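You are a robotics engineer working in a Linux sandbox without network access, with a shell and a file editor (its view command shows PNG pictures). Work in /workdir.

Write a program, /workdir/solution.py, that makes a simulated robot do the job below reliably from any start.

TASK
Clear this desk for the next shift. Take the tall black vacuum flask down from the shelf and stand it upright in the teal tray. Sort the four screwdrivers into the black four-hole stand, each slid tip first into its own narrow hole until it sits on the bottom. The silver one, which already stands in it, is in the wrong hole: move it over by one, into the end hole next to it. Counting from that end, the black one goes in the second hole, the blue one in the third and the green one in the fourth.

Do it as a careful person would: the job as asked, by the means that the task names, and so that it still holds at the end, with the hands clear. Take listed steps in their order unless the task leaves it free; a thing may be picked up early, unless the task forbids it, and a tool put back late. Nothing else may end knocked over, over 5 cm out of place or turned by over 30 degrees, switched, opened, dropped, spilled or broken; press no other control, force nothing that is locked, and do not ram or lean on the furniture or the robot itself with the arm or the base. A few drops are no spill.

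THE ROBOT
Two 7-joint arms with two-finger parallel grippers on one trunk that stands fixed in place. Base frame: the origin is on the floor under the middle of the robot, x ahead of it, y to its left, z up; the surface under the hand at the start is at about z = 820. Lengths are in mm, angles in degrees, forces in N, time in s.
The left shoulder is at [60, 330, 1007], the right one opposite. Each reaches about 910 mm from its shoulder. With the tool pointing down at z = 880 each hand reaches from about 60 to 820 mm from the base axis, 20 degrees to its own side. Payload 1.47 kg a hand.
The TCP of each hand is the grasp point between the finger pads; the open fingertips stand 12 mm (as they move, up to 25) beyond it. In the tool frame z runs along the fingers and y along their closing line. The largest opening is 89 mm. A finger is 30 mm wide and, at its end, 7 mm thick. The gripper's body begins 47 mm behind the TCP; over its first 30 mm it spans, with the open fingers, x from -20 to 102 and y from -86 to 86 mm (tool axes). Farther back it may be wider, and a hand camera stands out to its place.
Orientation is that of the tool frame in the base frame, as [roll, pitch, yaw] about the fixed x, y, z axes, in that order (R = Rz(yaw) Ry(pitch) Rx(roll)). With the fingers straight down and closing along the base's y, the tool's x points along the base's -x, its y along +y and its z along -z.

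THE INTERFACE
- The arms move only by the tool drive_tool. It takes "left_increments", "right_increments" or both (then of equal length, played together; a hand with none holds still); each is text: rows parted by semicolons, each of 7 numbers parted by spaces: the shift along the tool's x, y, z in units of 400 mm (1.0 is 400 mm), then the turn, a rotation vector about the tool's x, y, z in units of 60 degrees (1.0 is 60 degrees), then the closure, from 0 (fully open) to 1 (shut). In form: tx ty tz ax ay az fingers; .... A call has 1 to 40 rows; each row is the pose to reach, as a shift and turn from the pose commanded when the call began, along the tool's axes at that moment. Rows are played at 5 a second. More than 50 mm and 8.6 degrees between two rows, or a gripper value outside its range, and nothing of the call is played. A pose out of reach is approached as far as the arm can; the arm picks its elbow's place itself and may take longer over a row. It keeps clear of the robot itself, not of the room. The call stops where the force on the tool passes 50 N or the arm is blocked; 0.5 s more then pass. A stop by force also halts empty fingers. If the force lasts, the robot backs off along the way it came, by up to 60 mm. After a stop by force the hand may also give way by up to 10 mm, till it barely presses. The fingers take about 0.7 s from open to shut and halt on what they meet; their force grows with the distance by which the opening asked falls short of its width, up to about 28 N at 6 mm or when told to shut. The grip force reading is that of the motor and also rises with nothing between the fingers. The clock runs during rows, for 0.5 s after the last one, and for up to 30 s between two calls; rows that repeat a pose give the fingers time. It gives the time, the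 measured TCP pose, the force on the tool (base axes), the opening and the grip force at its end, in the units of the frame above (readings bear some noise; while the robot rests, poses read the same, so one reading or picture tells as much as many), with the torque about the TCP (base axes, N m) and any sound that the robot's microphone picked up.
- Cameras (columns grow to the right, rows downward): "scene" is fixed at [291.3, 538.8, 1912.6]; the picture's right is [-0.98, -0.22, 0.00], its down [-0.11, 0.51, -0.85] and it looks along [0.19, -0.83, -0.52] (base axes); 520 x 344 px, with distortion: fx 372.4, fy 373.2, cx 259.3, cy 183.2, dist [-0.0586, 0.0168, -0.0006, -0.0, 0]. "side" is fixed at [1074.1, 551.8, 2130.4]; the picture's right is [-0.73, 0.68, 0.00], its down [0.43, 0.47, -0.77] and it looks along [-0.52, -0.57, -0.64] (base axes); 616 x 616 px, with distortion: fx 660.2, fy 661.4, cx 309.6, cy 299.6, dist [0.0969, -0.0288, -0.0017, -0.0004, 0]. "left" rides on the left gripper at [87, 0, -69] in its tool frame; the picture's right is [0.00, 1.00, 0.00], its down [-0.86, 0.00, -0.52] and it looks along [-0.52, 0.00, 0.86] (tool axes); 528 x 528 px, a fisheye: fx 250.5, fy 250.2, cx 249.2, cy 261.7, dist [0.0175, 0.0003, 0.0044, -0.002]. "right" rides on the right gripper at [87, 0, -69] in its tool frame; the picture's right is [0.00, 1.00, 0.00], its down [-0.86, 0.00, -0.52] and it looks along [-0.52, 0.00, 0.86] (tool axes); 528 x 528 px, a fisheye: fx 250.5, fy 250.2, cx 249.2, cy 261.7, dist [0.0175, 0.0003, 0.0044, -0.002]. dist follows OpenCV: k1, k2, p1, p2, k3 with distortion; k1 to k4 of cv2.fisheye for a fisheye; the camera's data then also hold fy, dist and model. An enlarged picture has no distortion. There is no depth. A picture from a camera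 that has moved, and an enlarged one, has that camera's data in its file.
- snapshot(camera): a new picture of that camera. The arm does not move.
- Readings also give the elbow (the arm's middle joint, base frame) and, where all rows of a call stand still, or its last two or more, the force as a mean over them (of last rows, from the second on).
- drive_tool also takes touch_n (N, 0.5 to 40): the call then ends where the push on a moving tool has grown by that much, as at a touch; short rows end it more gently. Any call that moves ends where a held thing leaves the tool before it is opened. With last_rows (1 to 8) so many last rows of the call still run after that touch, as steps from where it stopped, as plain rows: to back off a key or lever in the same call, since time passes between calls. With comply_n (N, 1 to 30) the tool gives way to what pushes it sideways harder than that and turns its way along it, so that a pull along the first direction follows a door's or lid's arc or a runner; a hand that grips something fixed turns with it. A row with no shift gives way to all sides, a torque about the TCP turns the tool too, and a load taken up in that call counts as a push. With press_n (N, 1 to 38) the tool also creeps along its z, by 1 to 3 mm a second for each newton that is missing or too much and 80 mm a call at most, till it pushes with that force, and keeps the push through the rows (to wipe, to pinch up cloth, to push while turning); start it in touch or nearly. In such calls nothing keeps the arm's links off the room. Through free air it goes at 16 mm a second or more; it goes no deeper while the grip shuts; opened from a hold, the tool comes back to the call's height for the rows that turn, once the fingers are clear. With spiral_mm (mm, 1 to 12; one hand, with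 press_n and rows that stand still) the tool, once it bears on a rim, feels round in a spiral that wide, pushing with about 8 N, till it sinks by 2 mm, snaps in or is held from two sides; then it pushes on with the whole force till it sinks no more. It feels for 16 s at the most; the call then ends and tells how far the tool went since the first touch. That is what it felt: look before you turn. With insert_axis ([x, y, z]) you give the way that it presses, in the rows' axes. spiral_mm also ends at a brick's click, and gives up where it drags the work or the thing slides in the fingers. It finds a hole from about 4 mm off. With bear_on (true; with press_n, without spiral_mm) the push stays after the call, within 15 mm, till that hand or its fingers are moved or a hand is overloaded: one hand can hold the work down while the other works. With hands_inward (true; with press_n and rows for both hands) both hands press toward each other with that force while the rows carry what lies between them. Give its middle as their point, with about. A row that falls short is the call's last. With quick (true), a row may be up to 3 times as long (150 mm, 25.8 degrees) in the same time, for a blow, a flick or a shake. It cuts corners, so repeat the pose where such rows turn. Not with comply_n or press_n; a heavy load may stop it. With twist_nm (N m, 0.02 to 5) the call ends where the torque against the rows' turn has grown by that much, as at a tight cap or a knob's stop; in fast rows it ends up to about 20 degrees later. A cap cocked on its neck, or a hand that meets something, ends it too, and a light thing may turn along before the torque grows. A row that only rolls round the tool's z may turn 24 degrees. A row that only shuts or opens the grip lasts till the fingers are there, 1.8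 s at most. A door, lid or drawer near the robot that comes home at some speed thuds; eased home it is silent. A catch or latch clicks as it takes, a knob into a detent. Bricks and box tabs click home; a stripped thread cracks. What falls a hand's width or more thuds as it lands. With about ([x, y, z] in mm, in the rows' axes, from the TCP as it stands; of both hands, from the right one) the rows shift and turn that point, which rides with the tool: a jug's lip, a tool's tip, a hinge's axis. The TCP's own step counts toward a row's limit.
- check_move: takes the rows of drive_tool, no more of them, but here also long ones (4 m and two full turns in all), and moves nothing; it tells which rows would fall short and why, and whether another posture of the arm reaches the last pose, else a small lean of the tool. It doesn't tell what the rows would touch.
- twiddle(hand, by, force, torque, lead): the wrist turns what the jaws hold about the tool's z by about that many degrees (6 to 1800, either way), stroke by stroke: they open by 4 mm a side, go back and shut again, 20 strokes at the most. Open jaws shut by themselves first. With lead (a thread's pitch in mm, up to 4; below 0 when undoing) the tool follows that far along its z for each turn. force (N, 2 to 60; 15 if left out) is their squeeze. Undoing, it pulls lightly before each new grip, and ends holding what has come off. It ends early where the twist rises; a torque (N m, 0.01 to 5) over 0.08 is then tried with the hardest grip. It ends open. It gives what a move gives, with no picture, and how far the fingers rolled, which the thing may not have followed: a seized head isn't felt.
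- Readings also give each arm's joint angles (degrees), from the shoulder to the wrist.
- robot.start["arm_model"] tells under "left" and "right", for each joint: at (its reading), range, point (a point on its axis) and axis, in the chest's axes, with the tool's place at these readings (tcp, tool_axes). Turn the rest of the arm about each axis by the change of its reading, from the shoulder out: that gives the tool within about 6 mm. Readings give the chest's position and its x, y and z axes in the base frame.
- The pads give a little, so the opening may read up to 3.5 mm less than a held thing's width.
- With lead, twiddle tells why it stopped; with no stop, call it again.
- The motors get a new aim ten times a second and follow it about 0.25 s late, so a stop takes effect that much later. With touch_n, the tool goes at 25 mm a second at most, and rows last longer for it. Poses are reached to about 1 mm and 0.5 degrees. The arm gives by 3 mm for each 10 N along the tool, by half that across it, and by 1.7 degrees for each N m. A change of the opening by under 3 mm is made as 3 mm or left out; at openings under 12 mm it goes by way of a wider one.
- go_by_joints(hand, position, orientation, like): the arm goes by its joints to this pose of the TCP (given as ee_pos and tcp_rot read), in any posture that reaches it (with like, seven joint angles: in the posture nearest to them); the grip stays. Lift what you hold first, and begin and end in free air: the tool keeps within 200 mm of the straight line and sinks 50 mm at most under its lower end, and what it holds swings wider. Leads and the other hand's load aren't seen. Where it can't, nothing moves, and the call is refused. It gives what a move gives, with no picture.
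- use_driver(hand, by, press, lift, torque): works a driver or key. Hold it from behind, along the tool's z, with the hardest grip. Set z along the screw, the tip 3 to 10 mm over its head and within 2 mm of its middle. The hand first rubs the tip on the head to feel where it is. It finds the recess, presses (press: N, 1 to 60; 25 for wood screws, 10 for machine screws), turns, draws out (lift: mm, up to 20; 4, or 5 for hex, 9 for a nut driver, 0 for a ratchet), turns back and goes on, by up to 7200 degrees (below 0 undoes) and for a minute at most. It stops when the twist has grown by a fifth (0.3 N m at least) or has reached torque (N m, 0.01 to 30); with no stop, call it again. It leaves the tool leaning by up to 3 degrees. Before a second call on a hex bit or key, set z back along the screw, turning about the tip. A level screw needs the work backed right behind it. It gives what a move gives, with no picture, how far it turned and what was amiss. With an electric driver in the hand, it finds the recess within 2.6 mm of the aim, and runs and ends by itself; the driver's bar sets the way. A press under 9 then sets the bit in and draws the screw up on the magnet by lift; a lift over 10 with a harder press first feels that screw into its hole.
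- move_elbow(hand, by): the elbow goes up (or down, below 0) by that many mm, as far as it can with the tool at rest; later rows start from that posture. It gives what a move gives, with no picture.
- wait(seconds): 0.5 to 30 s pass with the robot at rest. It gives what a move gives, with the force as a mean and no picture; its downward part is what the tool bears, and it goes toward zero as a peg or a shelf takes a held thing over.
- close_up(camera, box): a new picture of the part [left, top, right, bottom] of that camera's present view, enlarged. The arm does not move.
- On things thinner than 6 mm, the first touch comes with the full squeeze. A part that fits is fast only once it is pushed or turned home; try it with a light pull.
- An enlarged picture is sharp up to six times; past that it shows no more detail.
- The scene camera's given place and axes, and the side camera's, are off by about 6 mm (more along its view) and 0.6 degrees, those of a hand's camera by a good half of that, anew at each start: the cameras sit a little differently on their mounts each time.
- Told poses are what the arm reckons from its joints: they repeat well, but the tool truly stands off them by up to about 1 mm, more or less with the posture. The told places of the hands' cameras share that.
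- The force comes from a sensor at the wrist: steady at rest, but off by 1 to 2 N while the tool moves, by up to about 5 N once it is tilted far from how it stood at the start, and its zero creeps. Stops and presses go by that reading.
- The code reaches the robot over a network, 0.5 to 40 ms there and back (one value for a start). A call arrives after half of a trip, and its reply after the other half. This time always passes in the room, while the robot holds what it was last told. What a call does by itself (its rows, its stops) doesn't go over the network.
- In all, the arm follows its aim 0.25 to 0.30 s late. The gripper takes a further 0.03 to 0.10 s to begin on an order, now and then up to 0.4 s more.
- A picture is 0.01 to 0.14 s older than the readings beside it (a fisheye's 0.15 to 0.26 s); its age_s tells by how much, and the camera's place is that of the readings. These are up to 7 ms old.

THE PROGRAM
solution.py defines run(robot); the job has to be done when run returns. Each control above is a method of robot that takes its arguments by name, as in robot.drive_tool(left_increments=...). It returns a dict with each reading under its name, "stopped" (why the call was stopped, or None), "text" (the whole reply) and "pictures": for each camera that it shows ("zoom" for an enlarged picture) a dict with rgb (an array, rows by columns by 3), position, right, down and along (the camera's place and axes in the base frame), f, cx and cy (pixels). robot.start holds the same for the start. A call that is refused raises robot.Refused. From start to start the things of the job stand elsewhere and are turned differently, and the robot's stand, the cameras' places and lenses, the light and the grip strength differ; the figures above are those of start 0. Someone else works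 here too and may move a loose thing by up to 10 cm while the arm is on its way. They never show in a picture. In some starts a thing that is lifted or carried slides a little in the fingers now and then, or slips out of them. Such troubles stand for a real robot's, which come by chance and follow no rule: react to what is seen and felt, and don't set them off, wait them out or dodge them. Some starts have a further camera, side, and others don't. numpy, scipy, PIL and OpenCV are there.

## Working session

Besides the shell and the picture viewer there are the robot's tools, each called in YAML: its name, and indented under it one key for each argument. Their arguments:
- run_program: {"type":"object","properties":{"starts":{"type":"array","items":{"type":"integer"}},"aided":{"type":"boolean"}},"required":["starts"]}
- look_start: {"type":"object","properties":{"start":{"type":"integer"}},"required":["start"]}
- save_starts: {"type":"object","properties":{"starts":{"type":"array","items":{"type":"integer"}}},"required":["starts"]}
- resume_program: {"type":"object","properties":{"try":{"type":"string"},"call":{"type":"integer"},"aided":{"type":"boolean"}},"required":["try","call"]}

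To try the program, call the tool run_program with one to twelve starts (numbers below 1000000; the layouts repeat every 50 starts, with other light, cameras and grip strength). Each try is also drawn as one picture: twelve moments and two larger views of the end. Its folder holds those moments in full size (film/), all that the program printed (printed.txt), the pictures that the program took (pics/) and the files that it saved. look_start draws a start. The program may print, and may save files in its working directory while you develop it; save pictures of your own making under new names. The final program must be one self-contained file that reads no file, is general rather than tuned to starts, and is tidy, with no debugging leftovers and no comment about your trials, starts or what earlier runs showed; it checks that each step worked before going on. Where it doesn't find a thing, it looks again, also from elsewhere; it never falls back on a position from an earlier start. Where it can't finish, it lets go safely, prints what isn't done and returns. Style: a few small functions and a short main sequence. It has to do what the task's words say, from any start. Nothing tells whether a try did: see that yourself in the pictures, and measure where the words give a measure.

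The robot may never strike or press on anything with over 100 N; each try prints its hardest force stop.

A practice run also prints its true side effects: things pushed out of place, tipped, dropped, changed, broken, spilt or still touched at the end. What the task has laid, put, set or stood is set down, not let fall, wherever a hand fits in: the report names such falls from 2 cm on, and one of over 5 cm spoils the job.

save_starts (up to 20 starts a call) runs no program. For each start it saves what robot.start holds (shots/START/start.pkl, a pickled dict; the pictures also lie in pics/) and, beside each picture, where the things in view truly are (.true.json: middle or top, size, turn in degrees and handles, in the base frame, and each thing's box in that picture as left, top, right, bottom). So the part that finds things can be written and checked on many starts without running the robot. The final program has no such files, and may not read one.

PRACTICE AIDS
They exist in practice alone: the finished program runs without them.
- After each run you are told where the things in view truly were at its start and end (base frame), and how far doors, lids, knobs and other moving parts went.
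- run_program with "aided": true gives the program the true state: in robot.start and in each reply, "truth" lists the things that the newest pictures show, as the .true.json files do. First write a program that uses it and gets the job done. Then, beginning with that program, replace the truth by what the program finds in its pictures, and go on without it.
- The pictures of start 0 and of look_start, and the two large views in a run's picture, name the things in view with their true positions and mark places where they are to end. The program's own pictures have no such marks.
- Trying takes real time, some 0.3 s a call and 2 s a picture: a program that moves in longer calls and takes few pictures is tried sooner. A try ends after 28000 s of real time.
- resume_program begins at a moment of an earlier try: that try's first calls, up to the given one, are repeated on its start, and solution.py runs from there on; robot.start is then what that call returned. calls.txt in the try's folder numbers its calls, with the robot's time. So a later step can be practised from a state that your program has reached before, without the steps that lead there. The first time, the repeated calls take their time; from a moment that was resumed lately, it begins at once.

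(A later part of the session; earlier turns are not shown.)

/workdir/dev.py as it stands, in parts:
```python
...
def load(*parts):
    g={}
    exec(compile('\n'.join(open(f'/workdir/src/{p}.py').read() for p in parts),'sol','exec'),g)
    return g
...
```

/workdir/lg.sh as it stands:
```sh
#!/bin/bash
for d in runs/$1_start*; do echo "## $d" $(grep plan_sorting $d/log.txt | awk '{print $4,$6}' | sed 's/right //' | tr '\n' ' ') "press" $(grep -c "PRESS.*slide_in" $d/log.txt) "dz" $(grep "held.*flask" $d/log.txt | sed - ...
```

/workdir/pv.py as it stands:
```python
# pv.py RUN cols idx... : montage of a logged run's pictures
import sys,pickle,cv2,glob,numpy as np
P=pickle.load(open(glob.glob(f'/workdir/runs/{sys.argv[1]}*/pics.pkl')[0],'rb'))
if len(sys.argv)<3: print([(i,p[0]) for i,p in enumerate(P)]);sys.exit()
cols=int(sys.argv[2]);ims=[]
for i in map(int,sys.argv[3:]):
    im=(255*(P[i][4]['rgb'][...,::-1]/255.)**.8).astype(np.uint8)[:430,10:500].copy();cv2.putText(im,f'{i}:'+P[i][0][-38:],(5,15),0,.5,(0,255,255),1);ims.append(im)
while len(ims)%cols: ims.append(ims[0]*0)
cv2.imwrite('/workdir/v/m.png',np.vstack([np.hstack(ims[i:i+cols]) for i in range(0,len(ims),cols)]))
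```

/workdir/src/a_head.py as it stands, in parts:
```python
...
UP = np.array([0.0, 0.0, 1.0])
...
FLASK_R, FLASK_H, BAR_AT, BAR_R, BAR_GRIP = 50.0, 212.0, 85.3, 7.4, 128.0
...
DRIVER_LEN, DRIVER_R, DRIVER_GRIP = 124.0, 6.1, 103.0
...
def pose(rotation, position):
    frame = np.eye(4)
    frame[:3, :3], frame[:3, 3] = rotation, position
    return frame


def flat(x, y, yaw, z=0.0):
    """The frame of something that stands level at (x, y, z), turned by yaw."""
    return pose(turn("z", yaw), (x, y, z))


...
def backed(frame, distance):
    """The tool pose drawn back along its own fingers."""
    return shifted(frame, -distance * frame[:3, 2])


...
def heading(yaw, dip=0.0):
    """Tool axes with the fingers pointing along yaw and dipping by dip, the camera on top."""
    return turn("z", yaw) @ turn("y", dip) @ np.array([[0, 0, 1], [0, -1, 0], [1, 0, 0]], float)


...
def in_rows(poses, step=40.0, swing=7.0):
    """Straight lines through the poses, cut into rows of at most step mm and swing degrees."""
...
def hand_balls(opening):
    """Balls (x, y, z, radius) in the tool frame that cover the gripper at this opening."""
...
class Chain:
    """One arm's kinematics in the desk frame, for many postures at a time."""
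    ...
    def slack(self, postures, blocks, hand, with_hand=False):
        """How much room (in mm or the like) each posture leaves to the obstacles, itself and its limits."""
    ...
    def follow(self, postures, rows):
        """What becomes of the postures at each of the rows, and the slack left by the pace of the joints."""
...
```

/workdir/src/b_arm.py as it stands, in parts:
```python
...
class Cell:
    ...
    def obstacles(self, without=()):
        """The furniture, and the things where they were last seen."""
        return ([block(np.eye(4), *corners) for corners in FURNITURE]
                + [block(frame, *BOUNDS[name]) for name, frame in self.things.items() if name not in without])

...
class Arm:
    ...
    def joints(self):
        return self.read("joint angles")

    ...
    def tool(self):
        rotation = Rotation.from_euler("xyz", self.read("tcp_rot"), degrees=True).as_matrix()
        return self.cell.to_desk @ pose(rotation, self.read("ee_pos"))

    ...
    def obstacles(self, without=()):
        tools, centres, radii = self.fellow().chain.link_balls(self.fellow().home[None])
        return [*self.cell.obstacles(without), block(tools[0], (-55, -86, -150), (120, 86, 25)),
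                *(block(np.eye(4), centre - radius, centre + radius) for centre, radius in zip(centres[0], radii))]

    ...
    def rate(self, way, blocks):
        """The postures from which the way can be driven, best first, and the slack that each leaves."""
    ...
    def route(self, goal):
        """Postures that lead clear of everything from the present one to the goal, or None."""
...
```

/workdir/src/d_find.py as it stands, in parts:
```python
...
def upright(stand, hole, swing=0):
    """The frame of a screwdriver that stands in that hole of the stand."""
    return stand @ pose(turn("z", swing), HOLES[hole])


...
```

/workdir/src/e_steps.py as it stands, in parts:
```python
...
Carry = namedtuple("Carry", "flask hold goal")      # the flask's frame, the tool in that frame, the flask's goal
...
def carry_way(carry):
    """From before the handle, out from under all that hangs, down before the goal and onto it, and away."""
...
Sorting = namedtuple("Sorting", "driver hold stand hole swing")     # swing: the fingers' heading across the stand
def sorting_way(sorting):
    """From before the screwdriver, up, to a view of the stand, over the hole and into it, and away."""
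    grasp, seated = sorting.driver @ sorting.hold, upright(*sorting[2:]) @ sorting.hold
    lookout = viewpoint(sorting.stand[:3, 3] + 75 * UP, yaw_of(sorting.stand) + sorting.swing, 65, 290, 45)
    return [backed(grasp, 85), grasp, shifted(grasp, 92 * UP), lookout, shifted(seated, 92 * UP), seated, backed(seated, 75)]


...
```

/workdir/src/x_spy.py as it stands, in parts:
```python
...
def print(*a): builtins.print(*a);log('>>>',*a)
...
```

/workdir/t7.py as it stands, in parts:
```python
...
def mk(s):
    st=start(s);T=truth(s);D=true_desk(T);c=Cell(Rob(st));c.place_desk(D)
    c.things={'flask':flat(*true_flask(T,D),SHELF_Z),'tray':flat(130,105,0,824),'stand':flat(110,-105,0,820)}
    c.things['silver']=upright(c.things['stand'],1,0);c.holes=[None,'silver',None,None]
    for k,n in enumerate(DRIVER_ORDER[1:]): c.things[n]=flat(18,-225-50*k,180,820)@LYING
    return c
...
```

run_program:
  starts: [79,100,101,103,155,207,261,313,1010,2023]
  aided: true

```text
start 79: the program ran to its end; ended at 314 s after 200 calls; force stops 0; side effects: none; picture: runs/024_start79/film.png
truly, at the start (base frame, mm): vacuum flask middle [522.0, -682.0, 1416.0], turned -137.0 degrees; job tray middle [771.0, -346.0, 836.0], turned -135.0 degrees; screwdriver middle [622.0, -471.0, 890.0], turned -135.0 degrees; desk stand hole one top [640.0, -449.0, 828.0], turned -135.0 degrees; screwdriver middle [473.0, -515.0, 826.0], turned -135.0 degrees; desk stand hole two top [619.0, -470.0, 828.0], turned -135.0 degrees; screwdriver middle [437.0, -550.0, 826.0], turned -135.0 degrees; desk stand hole three top [598.0, -491.0, 828.0], turned -135.0 degrees; screwdriver middle [402.0, -586.0, 826.0], turned -135.0 degrees; desk stand hole four top [576.0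, -513.0, 828.0], turned -135.0 degrees; light bar wall switch middle [398.0, -879.0, 1067.0], turned to 12.0 degrees (shut -12.0, open 12.0); solder reel middle [226.0, -1117.0, 1353.0], turned -135.0 degrees; ceramic fuse middle [64.0, -771.0, 824.0], turned -115.0 degrees; solder reel middle [226.0, -1117.0, 1379.0], turned -95.0 degrees; lithium cell middle [230.0, -930.0, 852.0], turned -135.0 degrees; contact plate middle [106.0, -884.0, 832.0], turned -135.0 degrees
truly, at the end (base frame, mm): vacuum flask middle [759.0, -360.0, 934.0], turned -116.0 degrees; job tray middle [771.0, -346.0, 836.0], turned -135.0 degrees; screwdriver middle [639.0, -446.0, 890.0], turned -139.0 degrees; desk stand hole one top [640.0, -449.0, 828.0], turned -136.0 degrees; screwdriver middle [621.0, -470.0, 890.0], turned 130.0 degrees; desk stand hole two top [618.0, -470.0, 828.0], turned -136.0 degrees; screwdriver middle [596.0, -494.0, 890.0], turned 131.0 degrees; desk stand hole three top [597.0, -491.0, 828.0], turned -136.0 degrees; screwdriver middle [576.0, -509.0, 890.0], turned 70.0 degrees; desk stand hole four top [575.0, -512.0, 828.0], turned -136.0 degrees; screwdriver stand middle [608.0, -481.0, 857.0], turned -136.0 degrees; hot air wand cord middle [743.0, -375.0, 1198.0]; shelf power supply power switch middle [659.0, -410.0, 1335.0], turned to 12.0 degrees (shut -12.0, open 12.0); shelf power supply output button middle [611.0, -459.0, 1378.0], slid to -0.0 (shut 0.0, open 3.0); shelf power supply voltage dial middle [645.0, -415.0, 1374.0], turned to 120.0 degrees (shut 0.0, open 240.0)
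truly, parts that move: light bar wall switch turns from -12 (shut) to 12 (open) degrees: 12 at the start, 12 to 12 on the way, 12 at the end; shelf power supply output button slides from 0 (shut) to 3 (open) mm: -0 at the start, -0 to -0 on the way, -0 at the end; shelf power supply power switch turns from -12 (shut) to 12 (open) degrees: 12 at the start, 12 to 12 on the way, 12 at the end; shelf power supply voltage dial turns from 0 (shut) to 240 (open) degrees: 120 at the start, 120 to 120 on the way, 120 at the end; wide rework station iron heat dial turns from 0 (shut) to 240 (open) degrees: 0 at the start, 0 to 0 on the way, 0 at the end; stereo microscope focus knob turns from 0 (shut) to 240 (open) degrees: 0 at the start, 0 to 0 on the way, 0 at the end; stereo microscope ring light switch turns from -12 (shut) to 12 (open) degrees: -12 at the start, -12 to -12 on the way, -12 at the end; wide rework station iron switch turns from -12 (shut) to 12 (open) degrees: -12 at the start, -12 to -12 on the way, -12 at the end
Done: the flask stands in the tray and the screwdrivers are sorted.

start 100: the program ran to its end; ended at 767 s after 592 calls; force stops 0; side effects: none; picture: runs/024_start100/film.png
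truly, at the start (base frame, mm): vacuum flask middle [585.0, -622.0, 1416.0], turned 31.0 degrees; job tray middle [771.0, -346.0, 836.0], turned -135.0 degrees; screwdriver middle [622.0, -471.0, 890.0], turned -135.0 degrees; desk stand hole one top [640.0, -449.0, 828.0], turned -135.0 degrees; screwdriver middle [473.0, -515.0, 826.0], turned -135.0 degrees; desk stand hole two top [619.0, -470.0, 828.0], turned -135.0 degrees; screwdriver middle [437.0, -550.0, 826.0], turned -135.0 degrees; desk stand hole three top [598.0, -491.0, 828.0], turned -135.0 degrees; screwdriver middle [402.0, -586.0, 826.0], turned -135.0 degrees; desk stand hole four top [576.0, -513.0, 828.0], turned -135.0 degrees; light bar wall switch middle [398.0, -879.0, 1067.0], turned to 12.0 degrees (shut -12.0, open 12.0); solder reel middle [226.0, -1117.0, 1353.0], turned -135.0 degrees; ceramic fuse middle [64.0, -771.0, 824.0], turned -115.0 degrees; solder reel middle [226.0, -1117.0, 1379.0], turned -95.0 degrees; lithium cell middle [230.0, -930.0, 852.0], turned -135.0 degrees; contact plate middle [106.0, -884.0, 832.0], turned -135.0 degrees
truly, at the end (base frame, mm): vacuum flask middle [781.0, -315.0, 934.0], turned 65.0 degrees; job tray middle [771.0, -347.0, 836.0], turned -135.0 degrees; screwdriver middle [640.0, -445.0, 890.0], turned -137.0 degrees; desk stand hole one top [640.0, -448.0, 828.0], turned -136.0 degrees; screwdriver middle [619.0, -471.0, 890.0], turned 129.0 degrees; desk stand hole two top [619.0, -469.0, 828.0], turned -136.0 degrees; screwdriver middle [597.0, -493.0, 890.0], turned 129.0 degrees; desk stand hole three top [598.0, -490.0, 828.0], turned -136.0 degrees; screwdriver middle [573.0, -511.0, 890.0], turned 69.0 degrees; desk stand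 hole four top [576.0, -511.0, 828.0], turned -136.0 degrees; screwdriver stand middle [608.0, -479.0, 857.0], turned -136.0 degrees; hot air wand cord middle [743.0, -375.0, 1198.0]; shelf power supply power switch middle [659.0, -410.0, 1335.0], turned to 12.0 degrees (shut -12.0, open 12.0); shelf power supply output button middle [611.0, -459.0, 1378.0], slid to -0.0 (shut 0.0, open 3.0); shelf power supply voltage dial middle [645.0, -415.0, 1374.0], turned to 120.0 degrees (shut 0.0, open 240.0)
truly, parts that move: light bar wall switch turns from -12 (shut) to 12 (open) degrees: 12 at the start, 12 to 12 on the way, 12 at the end; shelf power supply output button slides from 0 (shut) to 3 (open) mm: -0 at the start, -0 to -0 on the way, -0 at the end; shelf power supply power switch turns from -12 (shut) to 12 (open) degrees: 12 at the start, 12 to 12 on the way, 12 at the end; shelf power supply voltage dial turns from 0 (shut) to 240 (open) degrees: 120 at the start, 120 to 120 on the way, 120 at the end; wide rework station iron heat dial turns from 0 (shut) to 240 (open) degrees: 0 at the start, 0 to 0 on the way, 0 at the end; wide rework station iron switch turns from -12 (shut) to 12 (open) degrees: -12 at the start, -12 to -12 on the way, -12 at the end; stereo microscope focus knob turns from 0 (shut) to 240 (open) degrees: 0 at the start, 0 to 0 on the way, 0 at the end; stereo microscope ring light switch turns from -12 (shut) to 12 (open) degrees: -12 at the start, -12 to -12 on the way, -12 at the end
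Done: the flask stands in the tray and the screwdrivers are sorted.

start 101: the program ran to its end; ended at 368 s after 257 calls; force stops 0; side effects: none; picture: runs/024_start101/film.png
truly, at the start (base frame, mm): vacuum flask middle [569.0, -653.0, 1416.0], turned -104.0 degrees; job tray middle [771.0, -346.0, 836.0], turned -135.0 degrees; screwdriver middle [622.0, -471.0, 890.0], turned -135.0 degrees; desk stand hole one top [640.0, -449.0, 828.0], turned -135.0 degrees; screwdriver middle [473.0, -515.0, 826.0], turned -135.0 degrees; desk stand hole two top [619.0, -470.0, 828.0], turned -135.0 degrees; screwdriver middle [437.0, -550.0, 826.0], turned -135.0 degrees; desk stand hole three top [598.0, -491.0, 828.0], turned -135.0 degrees; screwdriver middle [402.0, -586.0, 826.0], turned -135.0 degrees; desk stand hole four top [576.0, -513.0, 828.0], turned -135.0 degrees; solder reel middle [226.0, -1117.0, 1353.0], turned -135.0 degrees; ceramic fuse middle [64.0, -771.0, 824.0], turned -115.0 degrees; solder reel middle [226.0, -1117.0, 1379.0], turned -95.0 degrees; lithium cell middle [230.0, -930.0, 852.0], turned -135.0 degrees; contact plate middle [106.0, -884.0, 832.0], turned -135.0 degrees
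truly, at the end (base frame, mm): vacuum flask middle [757.0, -359.0, 934.0], turned -112.0 degrees; job tray middle [771.0, -346.0, 836.0], turned -135.0 degrees; screwdriver middle [643.0, -450.0, 890.0], turned -139.0 degrees; desk stand hole one top [640.0, -449.0, 828.0], turned -135.0 degrees; screwdriver middle [618.0, -472.0, 890.0], turned 146.0 degrees; desk stand hole two top [619.0, -470.0, 828.0], turned -135.0 degrees; screwdriver middle [598.0, -489.0, 890.0], turned 131.0 degrees; desk stand hole three top [597.0, -492.0, 828.0], turned -135.0 degrees; screwdriver middle [579.0, -513.0, 890.0], turned 70.0 degrees; desk stand hole four top [576.0, -513.0, 828.0], turned -135.0 degrees; screwdriver stand middle [608.0, -481.0, 857.0], turned -135.0 degrees; hot air wand cord middle [743.0, -375.0, 1198.0]; shelf power supply power switch middle [659.0, -410.0, 1335.0], turned to 12.0 degrees (shut -12.0, open 12.0); shelf power supply output button middle [611.0, -459.0, 1378.0], slid to -0.0 (shut 0.0, open 3.0); shelf power supply voltage dial middle [645.0, -415.0, 1374.0], turned to 120.0 degrees (shut 0.0, open 240.0)
truly, parts that move: shelf power supply output button slides from 0 (shut) to 3 (open) mm: -0 at the start, -0 to -0 on the way, -0 at the end; shelf power supply power switch turns from -12 (shut) to 12 (open) degrees: 12 at the start, 12 to 12 on the way, 12 at the end; shelf power supply voltage dial turns from 0 (shut) to 240 (open) degrees: 120 at the start, 120 to 120 on the way, 120 at the end; wide rework station iron heat dial turns from 0 (shut) to 240 (open) degrees: 0 at the start, 0 to 0 on the way, 0 at the end; stereo microscope focus knob turns from 0 (shut) to 240 (open) degrees: 0 at the start, 0 to 0 on the way, 0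 at the end; stereo microscope ring light switch turns from -12 (shut) to 12 (open) degrees: -12 at the start, -12 to -12 on the way, -12 at the end; wide rework station iron switch turns from -12 (shut) to 12 (open) degrees: -12 at the start, -12 to -12 on the way, -12 at the end
Trouble: the flask is not where it was.
Done: the flask stands in the tray and the screwdrivers are sorted.

start 103: the program ran to its end; ended at 405 s after 277 calls; force stops 0; side effects: none; picture: runs/024_start103/film.png
truly, at the start (base frame, mm): vacuum flask middle [456.0, -560.0, 1416.0], turned 44.0 degrees; job tray middle [629.0, -276.0, 836.0], turned -135.0 degrees; screwdriver middle [480.0, -400.0, 890.0], turned -135.0 degrees; desk stand hole one top [499.0, -378.0, 828.0], turned -135.0 degrees; screwdriver middle [331.0, -444.0, 826.0], turned -135.0 degrees; desk stand hole two top [477.0, -400.0, 828.0], turned -135.0 degrees; screwdriver middle [296.0, -480.0, 826.0], turned -135.0 degrees; desk stand hole three top [456.0, -421.0, 828.0], turned -135.0 degrees; screwdriver middle [260.0, -515.0, 826.0], turned -135.0 degrees; desk stand hole four top [435.0, -442.0, 828.0], turned -135.0 degrees; light bar wall switch middle [257.0, -809.0, 1067.0], turned to 12.0 degrees (shut -12.0, open 12.0); shelf power supply output button middle [470.0, -388.0, 1378.0], slid to -0.0 (shut 0.0, open 3.0)
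truly, at the end (base frame, mm): vacuum flask middle [645.0, -248.0, 934.0], turned 65.0 degrees; job tray middle [629.0, -276.0, 836.0], turned -135.0 degrees; screwdriver middle [502.0, -379.0, 890.0], turned -138.0 degrees; desk stand hole one top [499.0, -378.0, 828.0], turned -135.0 degrees; screwdriver middle [475.0, -399.0, 890.0], turned 118.0 degrees; desk stand hole two top [478.0, -399.0, 828.0], turned -135.0 degrees; screwdriver middle [454.0, -420.0, 890.0], turned 111.0 degrees; desk stand hole three top [457.0, -420.0, 828.0], turned -135.0 degrees; screwdriver middle [435.0, -445.0, 890.0], turned 71.0 degrees; desk stand hole four top [435.0, -442.0, 828.0], turned -135.0 degrees; screwdriver stand middle [467.0, -410.0, 857.0], turned -135.0 degrees; hot air wand cord middle [601.0, -304.0, 1198.0]; shelf power supply power switch middle [517.0, -339.0, 1335.0], turned to 12.0 degrees (shut -12.0, open 12.0); shelf power supply output button middle [470.0, -388.0, 1378.0], slid to -0.0 (shut 0.0, open 3.0); shelf power supply voltage dial middle [504.0, -344.0, 1374.0], turned to 120.0 degrees (shut 0.0, open 240.0)
truly, parts that move: light bar wall switch turns from -12 (shut) to 12 (open) degrees: 12 at the start, 12 to 12 on the way, 12 at the end; shelf power supply output button slides from 0 (shut) to 3 (open) mm: -0 at the start, -0 to -0 on the way, -0 at the end; shelf power supply power switch turns from -12 (shut) to 12 (open) degrees: 12 at the start, 12 to 12 on the way, 12 at the end; shelf power supply voltage dial turns from 0 (shut) to 240 (open) degrees: 120 at the start, 120 to 120 on the way, 120 at the end; wide rework station iron heat dial turns from 0 (shut) to 240 (open) degrees: 0 at the start, 0 to 0 on the way, 0 at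 the end; stereo microscope focus knob turns from 0 (shut) to 240 (open) degrees: 0 at the start, 0 to 0 on the way, 0 at the end; stereo microscope ring light switch turns from -12 (shut) to 12 (open) degrees: -12 at the start, -12 to -12 on the way, -12 at the end; wide rework station iron switch turns from -12 (shut) to 12 (open) degrees: -12 at the start, -12 to -12 on the way, -12 at the end
Done: the flask stands in the tray and the screwdrivers are sorted.

start 155: the program ran to its end; ended at 367 s after 224 calls; force stops 0; side effects: none; picture: runs/024_start155/film.png
truly, at the start (base frame, mm): vacuum flask middle [453.0, -618.0, 1416.0], turned -135.0 degrees; job tray middle [629.0, -346.0, 836.0], turned -135.0 degrees; screwdriver middle [480.0, -471.0, 890.0], turned -135.0 degrees; desk stand hole one top [499.0, -449.0, 828.0], turned -135.0 degrees; screwdriver middle [331.0, -515.0, 826.0], turned -135.0 degrees; desk stand hole two top [477.0, -470.0, 828.0], turned -135.0 degrees; screwdriver middle [296.0, -550.0, 826.0], turned -135.0 degrees; desk stand hole three top [456.0, -491.0, 828.0], turned -135.0 degrees; screwdriver middle [260.0, -586.0, 826.0], turned -135.0 degrees; desk stand hole four top [435.0, -513.0, 828.0], turned -135.0 degrees; light bar wall switch middle [257.0, -879.0, 1067.0], turned to 12.0 degrees (shut -12.0, open 12.0); solder reel middle [85.0, -1117.0, 1353.0], turned -135.0 degrees; solder reel middle [85.0, -1117.0, 1379.0], turned -95.0 degrees; lithium cell middle [88.0, -930.0, 852.0], turned -135.0 degrees
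truly, at the end (base frame, mm): vacuum flask middle [615.0, -360.0, 934.0], turned -114.0 degrees; job tray middle [629.0, -346.0, 836.0], turned -135.0 degrees; screwdriver middle [501.0, -459.0, 889.0], turned -134.0 degrees; desk stand hole one top [500.0, -457.0, 828.0], turned -133.0 degrees; screwdriver middle [482.0, -478.0, 890.0], turned 137.0 degrees; desk stand hole two top [479.0, -479.0, 828.0], turned -133.0 degrees; screwdriver middle [459.0, -499.0, 889.0], turned 137.0 degrees; desk stand hole three top [459.0, -501.0, 828.0], turned -133.0 degrees; screwdriver middle [439.0, -525.0, 890.0], turned 71.0 degrees; desk stand hole four top [438.0, -523.0, 828.0], turned -133.0 degrees; screwdriver stand middle [469.0, -490.0, 857.0], turned -133.0 degrees; hot air wand cord middle [601.0, -375.0, 1198.0]; shelf power supply power switch middle [517.0, -410.0, 1335.0], turned to 12.0 degrees (shut -12.0, open 12.0); shelf power supply voltage dial middle [504.0, -415.0, 1374.0], turned to 120.0 degrees (shut 0.0, open 240.0)
truly, parts that move: light bar wall switch turns from -12 (shut) to 12 (open) degrees: 12 at the start, 12 to 12 on the way, 12 at the end; shelf power supply voltage dial turns from 0 (shut) to 240 (open) degrees: 120 at the start, 120 to 120 on the way, 120 at the end; shelf power supply power switch turns from -12 (shut) to 12 (open) degrees: 12 at the start, 12 to 12 on the way, 12 at the end; wide rework station iron heat dial turns from 0 (shut) to 240 (open) degrees: 0 at the start, 0 to 0 on the way, 0 at the end; wide rework station iron switch turns from -12 (shut) to 12 (open) degrees: -12 at the start, -12 to -12 on the way, -12 at the end; shelf power supply output button slides from 0 (shut) to 3 (open) mm: -0 at the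 start, -0 to -0 on the way, -0 at the end; stereo microscope focus knob turns from 0 (shut) to 240 (open) degrees: 0 at the start, 0 to 0 on the way, 0 at the end; stereo microscope ring light switch turns from -12 (shut) to 12 (open) degrees: -12 at the start, -12 to -12 on the way, -12 at the end
Trouble: the right arm found no clear route.
Done: the flask stands in the tray and the screwdrivers are sorted.

start 207: the program ran to its end; ended at 308 s after 203 calls; force stops 0; side effects: none; picture: runs/024_start207/film.png
truly, at the start (base frame, mm): vacuum flask middle [516.0, -719.0, 1416.0], turned -126.0 degrees; job tray middle [771.0, -346.0, 836.0], turned -135.0 degrees; screwdriver middle [622.0, -471.0, 890.0], turned -135.0 degrees; desk stand hole one top [640.0, -449.0, 828.0], turned -135.0 degrees; screwdriver middle [473.0, -515.0, 826.0], turned -135.0 degrees; desk stand hole two top [619.0, -470.0, 828.0], turned -135.0 degrees; screwdriver middle [437.0, -550.0, 826.0], turned -135.0 degrees; desk stand hole three top [598.0, -491.0, 828.0], turned -135.0 degrees; screwdriver middle [402.0, -586.0, 826.0], turned -135.0 degrees; desk stand hole four top [576.0, -513.0, 828.0], turned -135.0 degrees; light bar wall switch middle [398.0, -879.0, 1067.0], turned to 12.0 degrees (shut -12.0, open 12.0); solder reel middle [226.0, -1117.0, 1353.0], turned -135.0 degrees; ceramic fuse middle [64.0, -771.0, 824.0], turned -115.0 degrees; solder reel middle [226.0, -1117.0, 1379.0], turned -95.0 degrees; lithium cell middle [230.0, -930.0, 852.0], turned -135.0 degrees; contact plate middle [106.0, -884.0, 832.0], turned -135.0 degrees
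truly, at the end (base frame, mm): vacuum flask middle [761.0, -361.0, 934.0], turned -115.0 degrees; job tray middle [771.0, -346.0, 836.0], turned -135.0 degrees; screwdriver middle [637.0, -449.0, 890.0], turned -139.0 degrees; desk stand hole one top [639.0, -450.0, 828.0], turned -135.0 degrees; screwdriver middle [619.0, -474.0, 890.0], turned 100.0 degrees; desk stand hole two top [618.0, -471.0, 828.0], turned -135.0 degrees; screwdriver middle [594.0, -492.0, 890.0], turned 130.0 degrees; desk stand hole three top [597.0, -492.0, 828.0], turned -135.0 degrees; screwdriver middle [574.0, -515.0, 890.0], turned 88.0 degrees; desk stand hole four top [576.0, -513.0, 828.0], turned -135.0 degrees; screwdriver stand middle [608.0, -481.0, 857.0], turned -135.0 degrees; hot air wand cord middle [743.0, -375.0, 1198.0]; shelf power supply power switch middle [659.0, -410.0, 1335.0], turned to 12.0 degrees (shut -12.0, open 12.0); shelf power supply output button middle [611.0, -459.0, 1378.0], slid to -0.0 (shut 0.0, open 3.0); shelf power supply voltage dial middle [645.0, -415.0, 1374.0], turned to 120.0 degrees (shut 0.0, open 240.0)
truly, parts that move: light bar wall switch turns from -12 (shut) to 12 (open) degrees: 12 at the start, 12 to 12 on the way, 12 at the end; shelf power supply output button slides from 0 (shut) to 3 (open) mm: -0 at the start, -0 to -0 on the way, -0 at the end; shelf power supply power switch turns from -12 (shut) to 12 (open) degrees: 12 at the start, 12 to 12 on the way, 12 at the end; shelf power supply voltage dial turns from 0 (shut) to 240 (open) degrees: 120 at the start, 120 to 120 on the way, 120 at the end; wide rework station iron heat dial turns from 0 (shut) to 240 (open) degrees: 0 at the start, 0 to 0 on the way, 0 at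 the end; stereo microscope focus knob turns from 0 (shut) to 240 (open) degrees: 0 at the start, 0 to 0 on the way, 0 at the end; stereo microscope ring light switch turns from -12 (shut) to 12 (open) degrees: -12 at the start, -12 to -12 on the way, -12 at the end; wide rework station iron switch turns from -12 (shut) to 12 (open) degrees: -12 at the start, -12 to -12 on the way, -12 at the end
Done: the flask stands in the tray and the screwdrivers are sorted.

start 261: the program ran to its end; ended at 480 s after 344 calls; force stops 0; side effects: none; picture: runs/024_start261/film.png
truly, at the start (base frame, mm): vacuum flask middle [798.0, -182.0, 1416.0], turned -80.0 degrees; job tray middle [740.0, 350.0, 836.0], turned -90.0 degrees; screwdriver middle [722.0, 157.0, 890.0], turned -90.0 degrees; desk stand hole one top [720.0, 185.0, 828.0], turned -90.0 degrees; screwdriver middle [648.0, 20.0, 826.0], turned -90.0 degrees; desk stand hole two top [720.0, 155.0, 828.0], turned -90.0 degrees; screwdriver middle [648.0, -30.0, 826.0], turned -90.0 degrees; desk stand hole three top [720.0, 125.0, 828.0], turned -90.0 degrees; screwdriver middle [648.0, -80.0, 826.0], turned -90.0 degrees; desk stand hole four top [720.0, 95.0, 828.0], turned -90.0 degrees; shelf power supply power switch middle [706.0, 226.0, 1335.0], turned to 12.0 degrees (shut -12.0, open 12.0); hot air wand cord middle [740.0, 310.0, 1198.0]; shelf power supply voltage dial middle [700.0, 213.0, 1374.0], turned to 120.0 degrees (shut 0.0, open 240.0); shelf power supply output button middle [707.0, 158.0, 1378.0], slid to -0.0 (shut 0.0, open 3.0)
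truly, at the end (base frame, mm): vacuum flask middle [756.0, 334.0, 934.0], turned -59.0 degrees; job tray middle [740.0, 350.0, 836.0], turned -90.0 degrees; screwdriver middle [722.0, 190.0, 890.0], turned -94.0 degrees; desk stand hole one top [720.0, 188.0, 828.0], turned -90.0 degrees; screwdriver middle [720.0, 160.0, 890.0], turned 175.0 degrees; desk stand hole two top [720.0, 158.0, 828.0], turned -90.0 degrees; screwdriver middle [721.0, 131.0, 890.0], turned 176.0 degrees; desk stand hole three top [720.0, 128.0, 828.0], turned -90.0 degrees; screwdriver middle [720.0, 100.0, 890.0], turned 115.0 degrees; desk stand hole four top [720.0, 98.0, 828.0], turned -90.0 degrees; screwdriver stand middle [720.0, 143.0, 857.0], turned -90.0 degrees; hot air wand cord middle [740.0, 310.0, 1198.0]; shelf power supply power switch middle [706.0, 226.0, 1335.0], turned to 12.0 degrees (shut -12.0, open 12.0); shelf power supply voltage dial middle [700.0, 213.0, 1374.0], turned to 120.0 degrees (shut 0.0, open 240.0); shelf power supply output button middle [707.0, 158.0, 1378.0], slid to -0.0 (shut 0.0, open 3.0)
truly, parts that move: shelf power supply power switch turns from -12 (shut) to 12 (open) degrees: 12 at the start, 12 to 12 on the way, 12 at the end; shelf power supply voltage dial turns from 0 (shut) to 240 (open) degrees: 120 at the start, 120 to 120 on the way, 120 at the end; shelf power supply output button slides from 0 (shut) to 3 (open) mm: -0 at the start, -0 to -0 on the way, -0 at the end; light bar wall switch turns from -12 (shut) to 12 (open) degrees: 12 at the start, 12 to 12 on the way, 12 at the end; wide rework station iron heat dial turns from 0 (shut) to 240 (open) degrees: 0 at the start, 0 to 0 on the way, 0 at the end; wide rework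 station iron switch turns from -12 (shut) to 12 (open) degrees: -12 at the start, -12 to -12 on the way, -12 at the end; stereo microscope focus knob turns from 0 (shut) to 240 (open) degrees: 0 at the start, 0 to 0 on the way, 0 at the end; stereo microscope ring light switch turns from -12 (shut) to 12 (open) degrees: -12 at the start, -12 to -12 on the way, -12 at the end
Done: the flask stands in the tray and the screwdrivers are sorted.

start 313: the program ran to its end; ended at 447 s after 303 calls; force stops 0; side effects: none; picture: runs/024_start313/film.png
truly, at the start (base frame, mm): vacuum flask middle [811.0, -156.0, 1416.0], turned 108.0 degrees; job tray middle [740.0, 350.0, 836.0], turned -90.0 degrees; screwdriver middle [722.0, 157.0, 890.0], turned -90.0 degrees; desk stand hole one top [720.0, 185.0, 828.0], turned -90.0 degrees; screwdriver middle [648.0, 20.0, 826.0], turned -90.0 degrees; desk stand hole two top [720.0, 155.0, 828.0], turned -90.0 degrees; screwdriver middle [648.0, -30.0, 826.0], turned -90.0 degrees; desk stand hole three top [720.0, 125.0, 828.0], turned -90.0 degrees; screwdriver middle [648.0, -80.0, 826.0], turned -90.0 degrees; desk stand hole four top [720.0, 95.0, 828.0], turned -90.0 degrees; shelf power supply power switch middle [706.0, 226.0, 1335.0], turned to 12.0 degrees (shut -12.0, open 12.0); hot air wand cord middle [740.0, 310.0, 1198.0]; shelf power supply voltage dial middle [700.0, 213.0, 1374.0], turned to 120.0 degrees (shut 0.0, open 240.0); shelf power supply output button middle [707.0, 158.0, 1378.0], slid to -0.0 (shut 0.0, open 3.0)
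truly, at the end (base frame, mm): vacuum flask middle [723.0, 375.0, 934.0], turned 110.0 degrees; job tray middle [740.0, 350.0, 836.0], turned -90.0 degrees; screwdriver middle [722.0, 187.0, 890.0], turned -92.0 degrees; desk stand hole one top [720.0, 185.0, 828.0], turned -90.0 degrees; screwdriver middle [718.0, 153.0, 890.0], turned 175.0 degrees; desk stand hole two top [720.0, 155.0, 828.0], turned -90.0 degrees; screwdriver middle [722.0, 123.0, 890.0], turned 177.0 degrees; desk stand hole three top [720.0, 125.0, 828.0], turned -90.0 degrees; screwdriver middle [718.0, 93.0, 890.0], turned 115.0 degrees; desk stand hole four top [720.0, 95.0, 828.0], turned -90.0 degrees; screwdriver stand middle [720.0, 140.0, 857.0], turned -90.0 degrees; hot air wand cord middle [740.0, 310.0, 1198.0]; shelf power supply power switch middle [706.0, 226.0, 1335.0], turned to 12.0 degrees (shut -12.0, open 12.0); shelf power supply voltage dial middle [700.0, 213.0, 1374.0], turned to 120.0 degrees (shut 0.0, open 240.0); shelf power supply output button middle [707.0, 158.0, 1378.0], slid to -0.0 (shut 0.0, open 3.0)
truly, parts that move: shelf power supply power switch turns from -12 (shut) to 12 (open) degrees: 12 at the start, 12 to 12 on the way, 12 at the end; shelf power supply voltage dial turns from 0 (shut) to 240 (open) degrees: 120 at the start, 120 to 120 on the way, 120 at the end; shelf power supply output button slides from 0 (shut) to 3 (open) mm: -0 at the start, -0 to -0 on the way, -0 at the end; light bar wall switch turns from -12 (shut) to 12 (open) degrees: 12 at the start, 12 to 12 on the way, 12 at the end; tool top drawer slides from 0 (shut) to 380 (open) mm: 0 at the start, 0 to 0 on the way, 0 at the end; stereo microscope focus knob turns from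 0 (shut) to 240 (open) degrees: 0 at the start, 0 to 0 on the way, 0 at the end; stereo microscope ring light switch turns from -12 (shut) to 12 (open) degrees: -12 at the start, -12 to -12 on the way, -12 at the end; wide rework station iron switch turns from -12 (shut) to 12 (open) degrees: -12 at the start, -12 to -12 on the way, -12 at the end
Done: the flask stands in the tray and the screwdrivers are sorted.

start 1010: the program ran to its end; ended at 308 s after 207 calls; force stops 0; side effects: none; picture: runs/024_start1010/film.png
truly, at the start (base frame, mm): vacuum flask middle [471.0, -598.0, 1416.0], turned -124.0 degrees; job tray middle [665.0, -311.0, 836.0], turned -135.0 degrees; screwdriver middle [516.0, -435.0, 890.0], turned -135.0 degrees; desk stand hole one top [534.0, -414.0, 828.0], turned -135.0 degrees; screwdriver middle [366.0, -480.0, 826.0], turned -135.0 degrees; desk stand hole two top [513.0, -435.0, 828.0], turned -135.0 degrees; screwdriver middle [331.0, -515.0, 826.0], turned -135.0 degrees; desk stand hole three top [491.0, -456.0, 828.0], turned -135.0 degrees; screwdriver middle [296.0, -550.0, 826.0], turned -135.0 degrees; desk stand hole four top [470.0, -477.0, 828.0], turned -135.0 degrees; light bar wall switch middle [292.0, -844.0, 1067.0], turned to 12.0 degrees (shut -12.0, open 12.0); solder reel middle [120.0, -1082.0, 1353.0], turned -135.0 degrees; solder reel middle [120.0, -1082.0, 1379.0], turned -95.0 degrees; lithium cell middle [124.0, -894.0, 852.0], turned -135.0 degrees; solder reel middle [74.0, -1128.0, 1353.0], turned -125.0 degrees
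truly, at the end (base frame, mm): vacuum flask middle [650.0, -323.0, 934.0], turned -113.0 degrees; job tray middle [665.0, -311.0, 836.0], turned -135.0 degrees; screwdriver middle [534.0, -410.0, 890.0], turned -137.0 degrees; desk stand hole one top [534.0, -413.0, 828.0], turned -135.0 degrees; screwdriver middle [510.0, -435.0, 890.0], turned 130.0 degrees; desk stand hole two top [513.0, -434.0, 828.0], turned -135.0 degrees; screwdriver middle [495.0, -455.0, 890.0], turned 131.0 degrees; desk stand hole three top [492.0, -456.0, 828.0], turned -135.0 degrees; screwdriver middle [473.0, -476.0, 890.0], turned 69.0 degrees; desk stand hole four top [471.0, -477.0, 828.0], turned -135.0 degrees; screwdriver stand middle [502.0, -445.0, 857.0], turned -135.0 degrees; hot air wand cord middle [636.0, -340.0, 1198.0]; shelf power supply power switch middle [553.0, -374.0, 1335.0], turned to 12.0 degrees (shut -12.0, open 12.0); shelf power supply output button middle [505.0, -423.0, 1378.0], slid to -0.0 (shut 0.0, open 3.0); shelf power supply voltage dial middle [539.0, -379.0, 1374.0], turned to 120.0 degrees (shut 0.0, open 240.0)
truly, parts that move: light bar wall switch turns from -12 (shut) to 12 (open) degrees: 12 at the start, 12 to 12 on the way, 12 at the end; shelf power supply output button slides from 0 (shut) to 3 (open) mm: -0 at the start, -0 to -0 on the way, -0 at the end; shelf power supply power switch turns from -12 (shut) to 12 (open) degrees: 12 at the start, 12 to 12 on the way, 12 at the end; shelf power supply voltage dial turns from 0 (shut) to 240 (open) degrees: 120 at the start, 120 to 120 on the way, 120 at the end; wide rework station iron heat dial turns from 0 (shut) to 240 (open) degrees: 0 at the start, 0 to 0 on the way, 0 at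 the end; stereo microscope focus knob turns from 0 (shut) to 240 (open) degrees: 0 at the start, 0 to 0 on the way, 0 at the end; stereo microscope ring light switch turns from -12 (shut) to 12 (open) degrees: -12 at the start, -12 to -12 on the way, -12 at the end; wide rework station iron switch turns from -12 (shut) to 12 (open) degrees: -12 at the start, -12 to -12 on the way, -12 at the end
Done: the flask stands in the tray and the screwdrivers are sorted.

start 2023: the program ran to its end; ended at 422 s after 286 calls; force stops 0; side effects: none; picture: runs/024_start2023/film.png
truly, at the start (base frame, mm): vacuum flask middle [791.0, -117.0, 1416.0], turned 91.0 degrees; job tray middle [740.0, 350.0, 836.0], turned -90.0 degrees; screwdriver middle [722.0, 157.0, 890.0], turned -90.0 degrees; desk stand hole one top [720.0, 185.0, 828.0], turned -90.0 degrees; screwdriver middle [648.0, 20.0, 826.0], turned -90.0 degrees; desk stand hole two top [720.0, 155.0, 828.0], turned -90.0 degrees; screwdriver middle [648.0, -30.0, 826.0], turned -90.0 degrees; desk stand hole three top [720.0, 125.0, 828.0], turned -90.0 degrees; screwdriver middle [648.0, -80.0, 826.0], turned -90.0 degrees; desk stand hole four top [720.0, 95.0, 828.0], turned -90.0 degrees; shelf power supply power switch middle [706.0, 226.0, 1335.0], turned to 12.0 degrees (shut -12.0, open 12.0); hot air wand cord middle [740.0, 310.0, 1198.0]; shelf power supply voltage dial middle [700.0, 213.0, 1374.0], turned to 120.0 degrees (shut 0.0, open 240.0); shelf power supply output button middle [707.0, 158.0, 1378.0], slid to -0.0 (shut 0.0, open 3.0)
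truly, at the end (base frame, mm): vacuum flask middle [731.0, 378.0, 934.0], turned 111.0 degrees; job tray middle [740.0, 350.0, 836.0], turned -90.0 degrees; screwdriver middle [723.0, 187.0, 890.0], turned -104.0 degrees; desk stand hole one top [720.0, 185.0, 828.0], turned -90.0 degrees; screwdriver middle [719.0, 157.0, 890.0], turned 166.0 degrees; desk stand hole two top [720.0, 155.0, 828.0], turned -90.0 degrees; screwdriver middle [719.0, 124.0, 890.0], turned -154.0 degrees; desk stand hole three top [720.0, 125.0, 828.0], turned -90.0 degrees; screwdriver middle [719.0, 98.0, 890.0], turned 114.0 degrees; desk stand hole four top [720.0, 95.0, 828.0], turned -90.0 degrees; screwdriver stand middle [720.0, 140.0, 857.0], turned -90.0 degrees; hot air wand cord middle [740.0, 310.0, 1198.0]; shelf power supply power switch middle [706.0, 226.0, 1335.0], turned to 12.0 degrees (shut -12.0, open 12.0); shelf power supply voltage dial middle [700.0, 213.0, 1374.0], turned to 120.0 degrees (shut 0.0, open 240.0); shelf power supply output button middle [707.0, 158.0, 1378.0], slid to -0.0 (shut 0.0, open 3.0); soldering iron cord middle [759.0, 411.0, 1330.0]
truly, parts that move: shelf power supply power switch turns from -12 (shut) to 12 (open) degrees: 12 at the start, 12 to 12 on the way, 12 at the end; shelf power supply voltage dial turns from 0 (shut) to 240 (open) degrees: 120 at the start, 120 to 120 on the way, 120 at the end; shelf power supply output button slides from 0 (shut) to 3 (open) mm: -0 at the start, -0 to -0 on the way, -0 at the end; light bar wall switch turns from -12 (shut) to 12 (open) degrees: 12 at the start, 12 to 12 on the way, 12 at the end; stereo microscope focus knob turns from 0 (shut) to 240 (open) degrees: 0 at the start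, 0 to 0 on the way, 0 at the end; stereo microscope ring light switch turns from -12 (shut) to 12 (open) degrees: -12 at the start, -12 to -12 on the way, -12 at the end; wide rework station iron switch turns from -12 (shut) to 12 (open) degrees: -12 at the start, -12 to -12 on the way, -12 at the end; wide rework station iron heat dial turns from 0 (shut) to 240 (open) degrees: 0 at the start, 0 to 0 on the way, 0 at the end
Trouble: the left arm found no route out of the way.
Done: the flask stands in the tray and the screwdrivers are sorted.
```

```bash
cd /workdir && ./lg.sh 024 | grep -v "release/grip"; echo; grep -E "== (move|roll)|plan_carry|find_flask" runs/024_start100/log.txt | grep -v "824\.\| 828\. " | cut -c1-110 | head -70; grep "== survey" runs/024_start100/log.txt | cut -c1-60 | head -12
```

```text
## runs/024_start100 85 85 85 85 press 2 dz 132.0/1. 132.5/1. 132.0/0.
## runs/024_start101 85 85 85 85 press 1 dz 130.6/1. 131.0/2. 129.5/0.
>>> Trouble: the flask is not where it was.
## runs/024_start1010 85 85 85 85 press 1 dz 132.3/1. 132.6/1. 131.3/0.
## runs/024_start103 85 85 85 85 press 4 dz 131.2/1. 134.6/1. 134.8/0.
## runs/024_start155 85 85 85 85 85 press 4 dz 131.9/1. 131.2/1. 130.5/0.
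 CHANGE 123 sort_driver/slide_in stand [110. -60. 828. -90. 0.] [113.5 -60.7 828. -88. 0. ] tcp [ 112.6 -109.6 930.7]
>>> Trouble: the right arm found no clear route.
 CHANGE 164 sort_driver/slide_in stand [113.5 -60.7 828. -88. 0. ] [116.4 -64.9 828. -88. 0. ] tcp [ 111.8 -145.3 930.4]
## runs/024_start2023 75 85 85 85 press 0 dz 127.0/2. 132.8/1. 131.8/0. 131.8/1. 136.0/1. 135.7/0.
>>> Trouble: the left arm found no route out of the way.
## runs/024_start207 85 85 85 85 press 3 dz 131.5/1. 132.0/1. 131.1/0.
## runs/024_start261 75 85 85 85 press 1 dz 129.0/1. 129.2/1. 128.5/0. 130.4/2. 129.1/1. 128.8/0.
 CHANGE 201 sort_driver/slide_in stand [110. -60. 828. -90. 0.] [110. -57. 828. -90. 0.] tcp [104.9 -67.7 936.1]
## runs/024_start313 75 85 85 85 press 1 dz 129.2/1. 129.3/1. 128.8/0. 131.2/1. 131.3/1. 129.7/0.
## runs/024_start79 85 85 85 85 press 4 dz 131.5/1. 132.2/1. 130.8/0.

   0 find_flask [ 182.7 -243.8 1310.     6.5] s=0.21
17 t=20 == move_flask 
   33 find_flask [ 186.7 -245.4 1310.    76.5] s=0.85
   33 plan_carry None
33 t=38 == roll_flask 
   38 find_flask [ 184.1 -245.5 1310.    75. ] s=0.82
50 t=61 == move_flask 
   67 find_flask [ 208.  -262.3 1310.    93.7] s=0.85
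   67 plan_carry None
67 t=79 == roll_flask 
   72 find_flask [ 206.2 -263.2 1310.    92.7] s=0.82
84 t=99 == move_flask 
   101 find_flask [ 207.9 -263.5 1310.    95.1] s=0.87
   101 plan_carry None
101 t=120 == roll_flask 
   106 find_flask [ 206.4 -264.2 1310.    93.7] s=0.82
118 t=141 == move_flask 
   145 find_flask [ 208.1 -265.9 1310.    98.3] s=0.83
   145 plan_carry None
145 t=172 == roll_flask 
   149 find_flask [ 207.1 -266.5 1310.    96.9] s=0.77
162 t=192 == move_flask 
   179 find_flask [ 208.1 -265.9 1310.    98.7] s=0.86
   179 plan_carry None
179 t=211 == roll_flask 
   184 find_flask [ 207.2 -266.4 1310.    97.1] s=0.78
196 t=231 == move_flask 
   222 find_flask [ 208.  -264.3 1310.    96.9] s=0.84
   222 plan_carry None
222 t=264 == roll_flask 
   226 find_flask [ 206.4 -264.4 1310.    95.8] s=0.79
238 t=283 == move_flask 
   255 find_flask [ 208.7 -265.5 1310.    99.1] s=0.86
   255 plan_carry None
255 t=302 == roll_flask 
   260 find_flask [ 206.5 -266.1 1310.    96.2] s=0.77
272 t=322 == move_flask 
   289 find_flask [ 208.  -263.3 1310.    96. ] s=0.86
   289 plan_carry None
289 t=341 == roll_flask 
   294 find_flask [ 206.6 -264.1 1310.    95. ] s=0.81
450 t=587 == move_flask 
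   471 find_flask [ 208.  -263.4 1310.    97.1] s=0.85
   471 plan_carry None
471 t=607 == roll_flask 
   476 find_flask [ 206.9 -264.1 1310.    96.2] s=0.83
489 t=629 == move_flask 
   526 find_flask [ 208.6 -264.4 1310.    98.5] s=0.85
   526 plan_carry None
526 t=674 == roll_flask 
   526 plan_carry None
   531 find_flask [ 206.4 -265.1 1310.    96.5] s=0.74
543 t=696 == move_flask 
   563 find_flask [ 208.5 -275.  1310.   110.5] s=0.87
   577 find_flask [ 206.8 -276.6 1310.   109.4] s=0.66
9 t=12 == survey flask[188, -244, 1310, 76, 0] tray[130, 105
44 t=56 == survey flask[210, -260, 1310, 94, 0] tray[130, 10
78 t=94 == survey flask[210, -262, 1310, 96, 0] tray[130, 10
112 t=135 == survey flask[210, -264, 1310, 99, 0] tray[130, 
155 t=185 == survey flask[210, -264, 1310, 99, 0] tray[130, 
190 t=225 == survey flask[210, -263, 1310, 98, 0] tray[130, 
232 t=278 == survey flask[210, -264, 1310, 99, 0] tray[130, 
266 t=316 == survey flask[210, -262, 1310, 97, 0] tray[130, 
300 t=356 == survey flask[211, -262, 1310, 98, 0] tray[130, 
328 t=400 == survey flask[211, -262, 1310, 98, 0] tray[130, 
360 t=450 == survey flask[211, -262, 1310, 98, 0] tray[130, 
397 t=510 == survey flask[211, -262, 1310, 98, 0] tray[130, 
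```

```bash
cd /workdir && for s in 101 155 2023; do echo "### $s"; grep -B7 ">>> Trouble" runs/024_start$s/log.txt | sed -E 's/ +/ /g' | cut -c1-190; done
```

```text
### 101
 16 find_lying blue [ 101.9 -276.5 826.1 -180. ] s=0.94
 16 find_lying black [ 101.6 -226.5 826.1 -180. ] s=1.08
 16 find_lying green [ 103.5 -325.6 826.1 -179.3] s=0.72
16 t=21 == move_flask 
 32 find_flask [ 193.7 -233.9 1310. -62. ] s=0.84
 32 plan_carry right dip -0 goal [120.6 108.2 828. -85. ]
 40 find_flask [ 248.7 -257. 1310. -116.7] s=0.31
>>> Trouble: the flask is not where it was.
### 155
 138 find_standing 2 [ 108.4 -118.3 830. 1.7] s=0.13
 138 find_standing 3 [ 126.8 -160.9 829.9 2.5] s=0.12
 138 find_lying blue [ 100.1 -277.4 826.1 179.6] s=1.08
 138 find_lying green [ 99.6 -327.8 826.1 -179.7] s=0.97
138 t=218 == sort_driver blue 
 138 find_lying blue [ 100.2 -277.4 826.1 179.6] s=1.08
 138 plan_sorting blue right swing 85
>>> Trouble: the right arm found no clear route.
### 2023
 116 find_flask [ 94.7 -446.3 820. 71.6] s=0.61
 116 check_flask [ 94.6 -446.3 820. 71.7]
 held 119 [ 111. -361. 980.] flask [ 101.3 -441. 848. 73. 1. ] dz 131.8 w 16.0 Fz -6.0
 held 120 [ 69. 183. 997.] flask [109.6 112.7 861. 112. 1. ] dz 136.0 w 16.0 Fz -6.4
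 STOP 121 move_flask/drive [ 90.4 182.9 963.7] stopped in row 18 (left hand): the force on the tool changed by as much as was asked; the 
 held 121 [ 90. 183. 964.] flask [130.2 111.5 828. 111. 0. ] dz 135.7 w 15.6 Fz -3.7
123 t=166 == survey flask[129, 112, 828, 111, 0] tray[130, 105, 836, -90, 0] stand[110, -60, 828, -90, 0] sd[112, -88, 890, -90, 3][38, -225, 826, -90, 90][38, -275, 826, -90, 90][38, -325, 
>>> Trouble: the left arm found no route out of the way.
```

```bash
cd /workdir && cat > t20.py <<'E'
from t7 import *
import sys,pickle
def state(run,s,tag):
    P=pickle.load(open(f'runs/{run}/pics.pkl','rb'));p=[p for p in P if p[0].startswith(tag)][0]
    c=mk(s);c.to_desk=p[2]
    for a in c.arms: a.chain=Chain(c.robot.start,a.hand,c.to_desk)
    c.reply=p[3];return c
if __name__=='__main__':
    c=state('024_start155',5,'138');a=c.right;c.things['flask']=flat(125,108,-70,828);st=c.things['stand']=flat(115,-106,2,820)
    c.things['silver']=upright(st,0);c.things['black']=upright(st,1)
    c.reply=dict(c.reply,right_grip_width=38)
    so=Sorting(c.things['blue'],backed(pose(heading(0), DRIVER_GRIP * UP), 19.4),st,2,85);w=sorting_way(so)
    print(a.joints())
    for i in range(8):
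        P,S=a.rate(w,a.obstacles());print(S[:5].round(),P[0].round(),[bool(a.route(P[0])) for _ in range(2)])
    c=state('024_start2023',23,'116');a=c.left;c.things['flask']=flat(130,111,111,828)
    q=a.joints()[None];T=a.tool()
    hold=backed(pose(heading(-90, 12), (BAR_AT, 0, BAR_GRIP)), 12)
    way=carry_way(Carry(flat(95,-446,72,820),hold,c.things['flask']))
    q=a.chain.follow(q,in_rows([T,*way]))[0][-1];c.reply=dict(c.reply,**{'left_joint angles':q});print(q,a.home,a.chain.slack(np.array([q,a.home]),a.obstacles(),hand_balls(29),True))
    t=time.time();print([len(a.route(a.home) or []) for _ in range(12)],time.time()-t)
E
python t20.py; python pv.py 024_start101 | cut -c1-420
```

```text
[ 42.  -38.9  10.7 156.1 137.1 -67.2 -73.5]
[27. 27. 27. 13.  5.] [  -4.  -43.  -35.  154.  -25.   67. -155.] [True, True]
[27. 27. 18. 14. 14.] [  -6.  -43.  -33.  154.  -24.   66. -156.] [True, True]
[27. 15.  7. -4. -4.] [  -9.  -41.  -31.  154.  -22.   65. -158.] [True, True]
[27. 27. 14. 14. -4.] [  -7.  -42.  -32.  154.  -23.   65. -157.] [True, True]
[27. 27. 27. 27. 11.] [  -3.  -44.  -36.  153.  -26.   67. -154.] [True, True]
[27. 27. 16. 17. 17.] [  -7.  -42.  -32.  154.  -23.   66. -157.] [True, True]
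[27. 27. 27. 27.  7.] [  14.  -55.  -48.  152.  -39.   76. -142.] [True, True]
[27. 27. 27. 22. 18.] [   3.  -47.  -40.  153.  -30.   69. -151.] [True, True]
[-17.9  25.   24.7 139.2  30.1 -67.  -18.1] [  87.1  -51.3  -32.6   97.   -31.   125.1 -133.8] [  8.6 -26.6]
[0, 3, 0, 3, 0, 3, 3, 3, 3, 0, 3, 3] 41.09408617019653
[(0, '9 locate_mat'), (1, '18 survey'), (2, '25 move_flask/locate_flask'), (3, '29 move_flask/locate_flask'), (4, '34 move_flask/locate_flask'), (5, '41 move_flask/check_flask'), (6, '56 survey'), (7, '72 sort_driver/check_driver'), (8, '77 sort_driver/slide_in'), (9, '94 survey'), (10, '107 sort_driver/check_driver'), (11, '112 sort_driver/slide_in'), (12, '129 survey'), (13, '142 sort_driver/check_driver'), (14, '1
```

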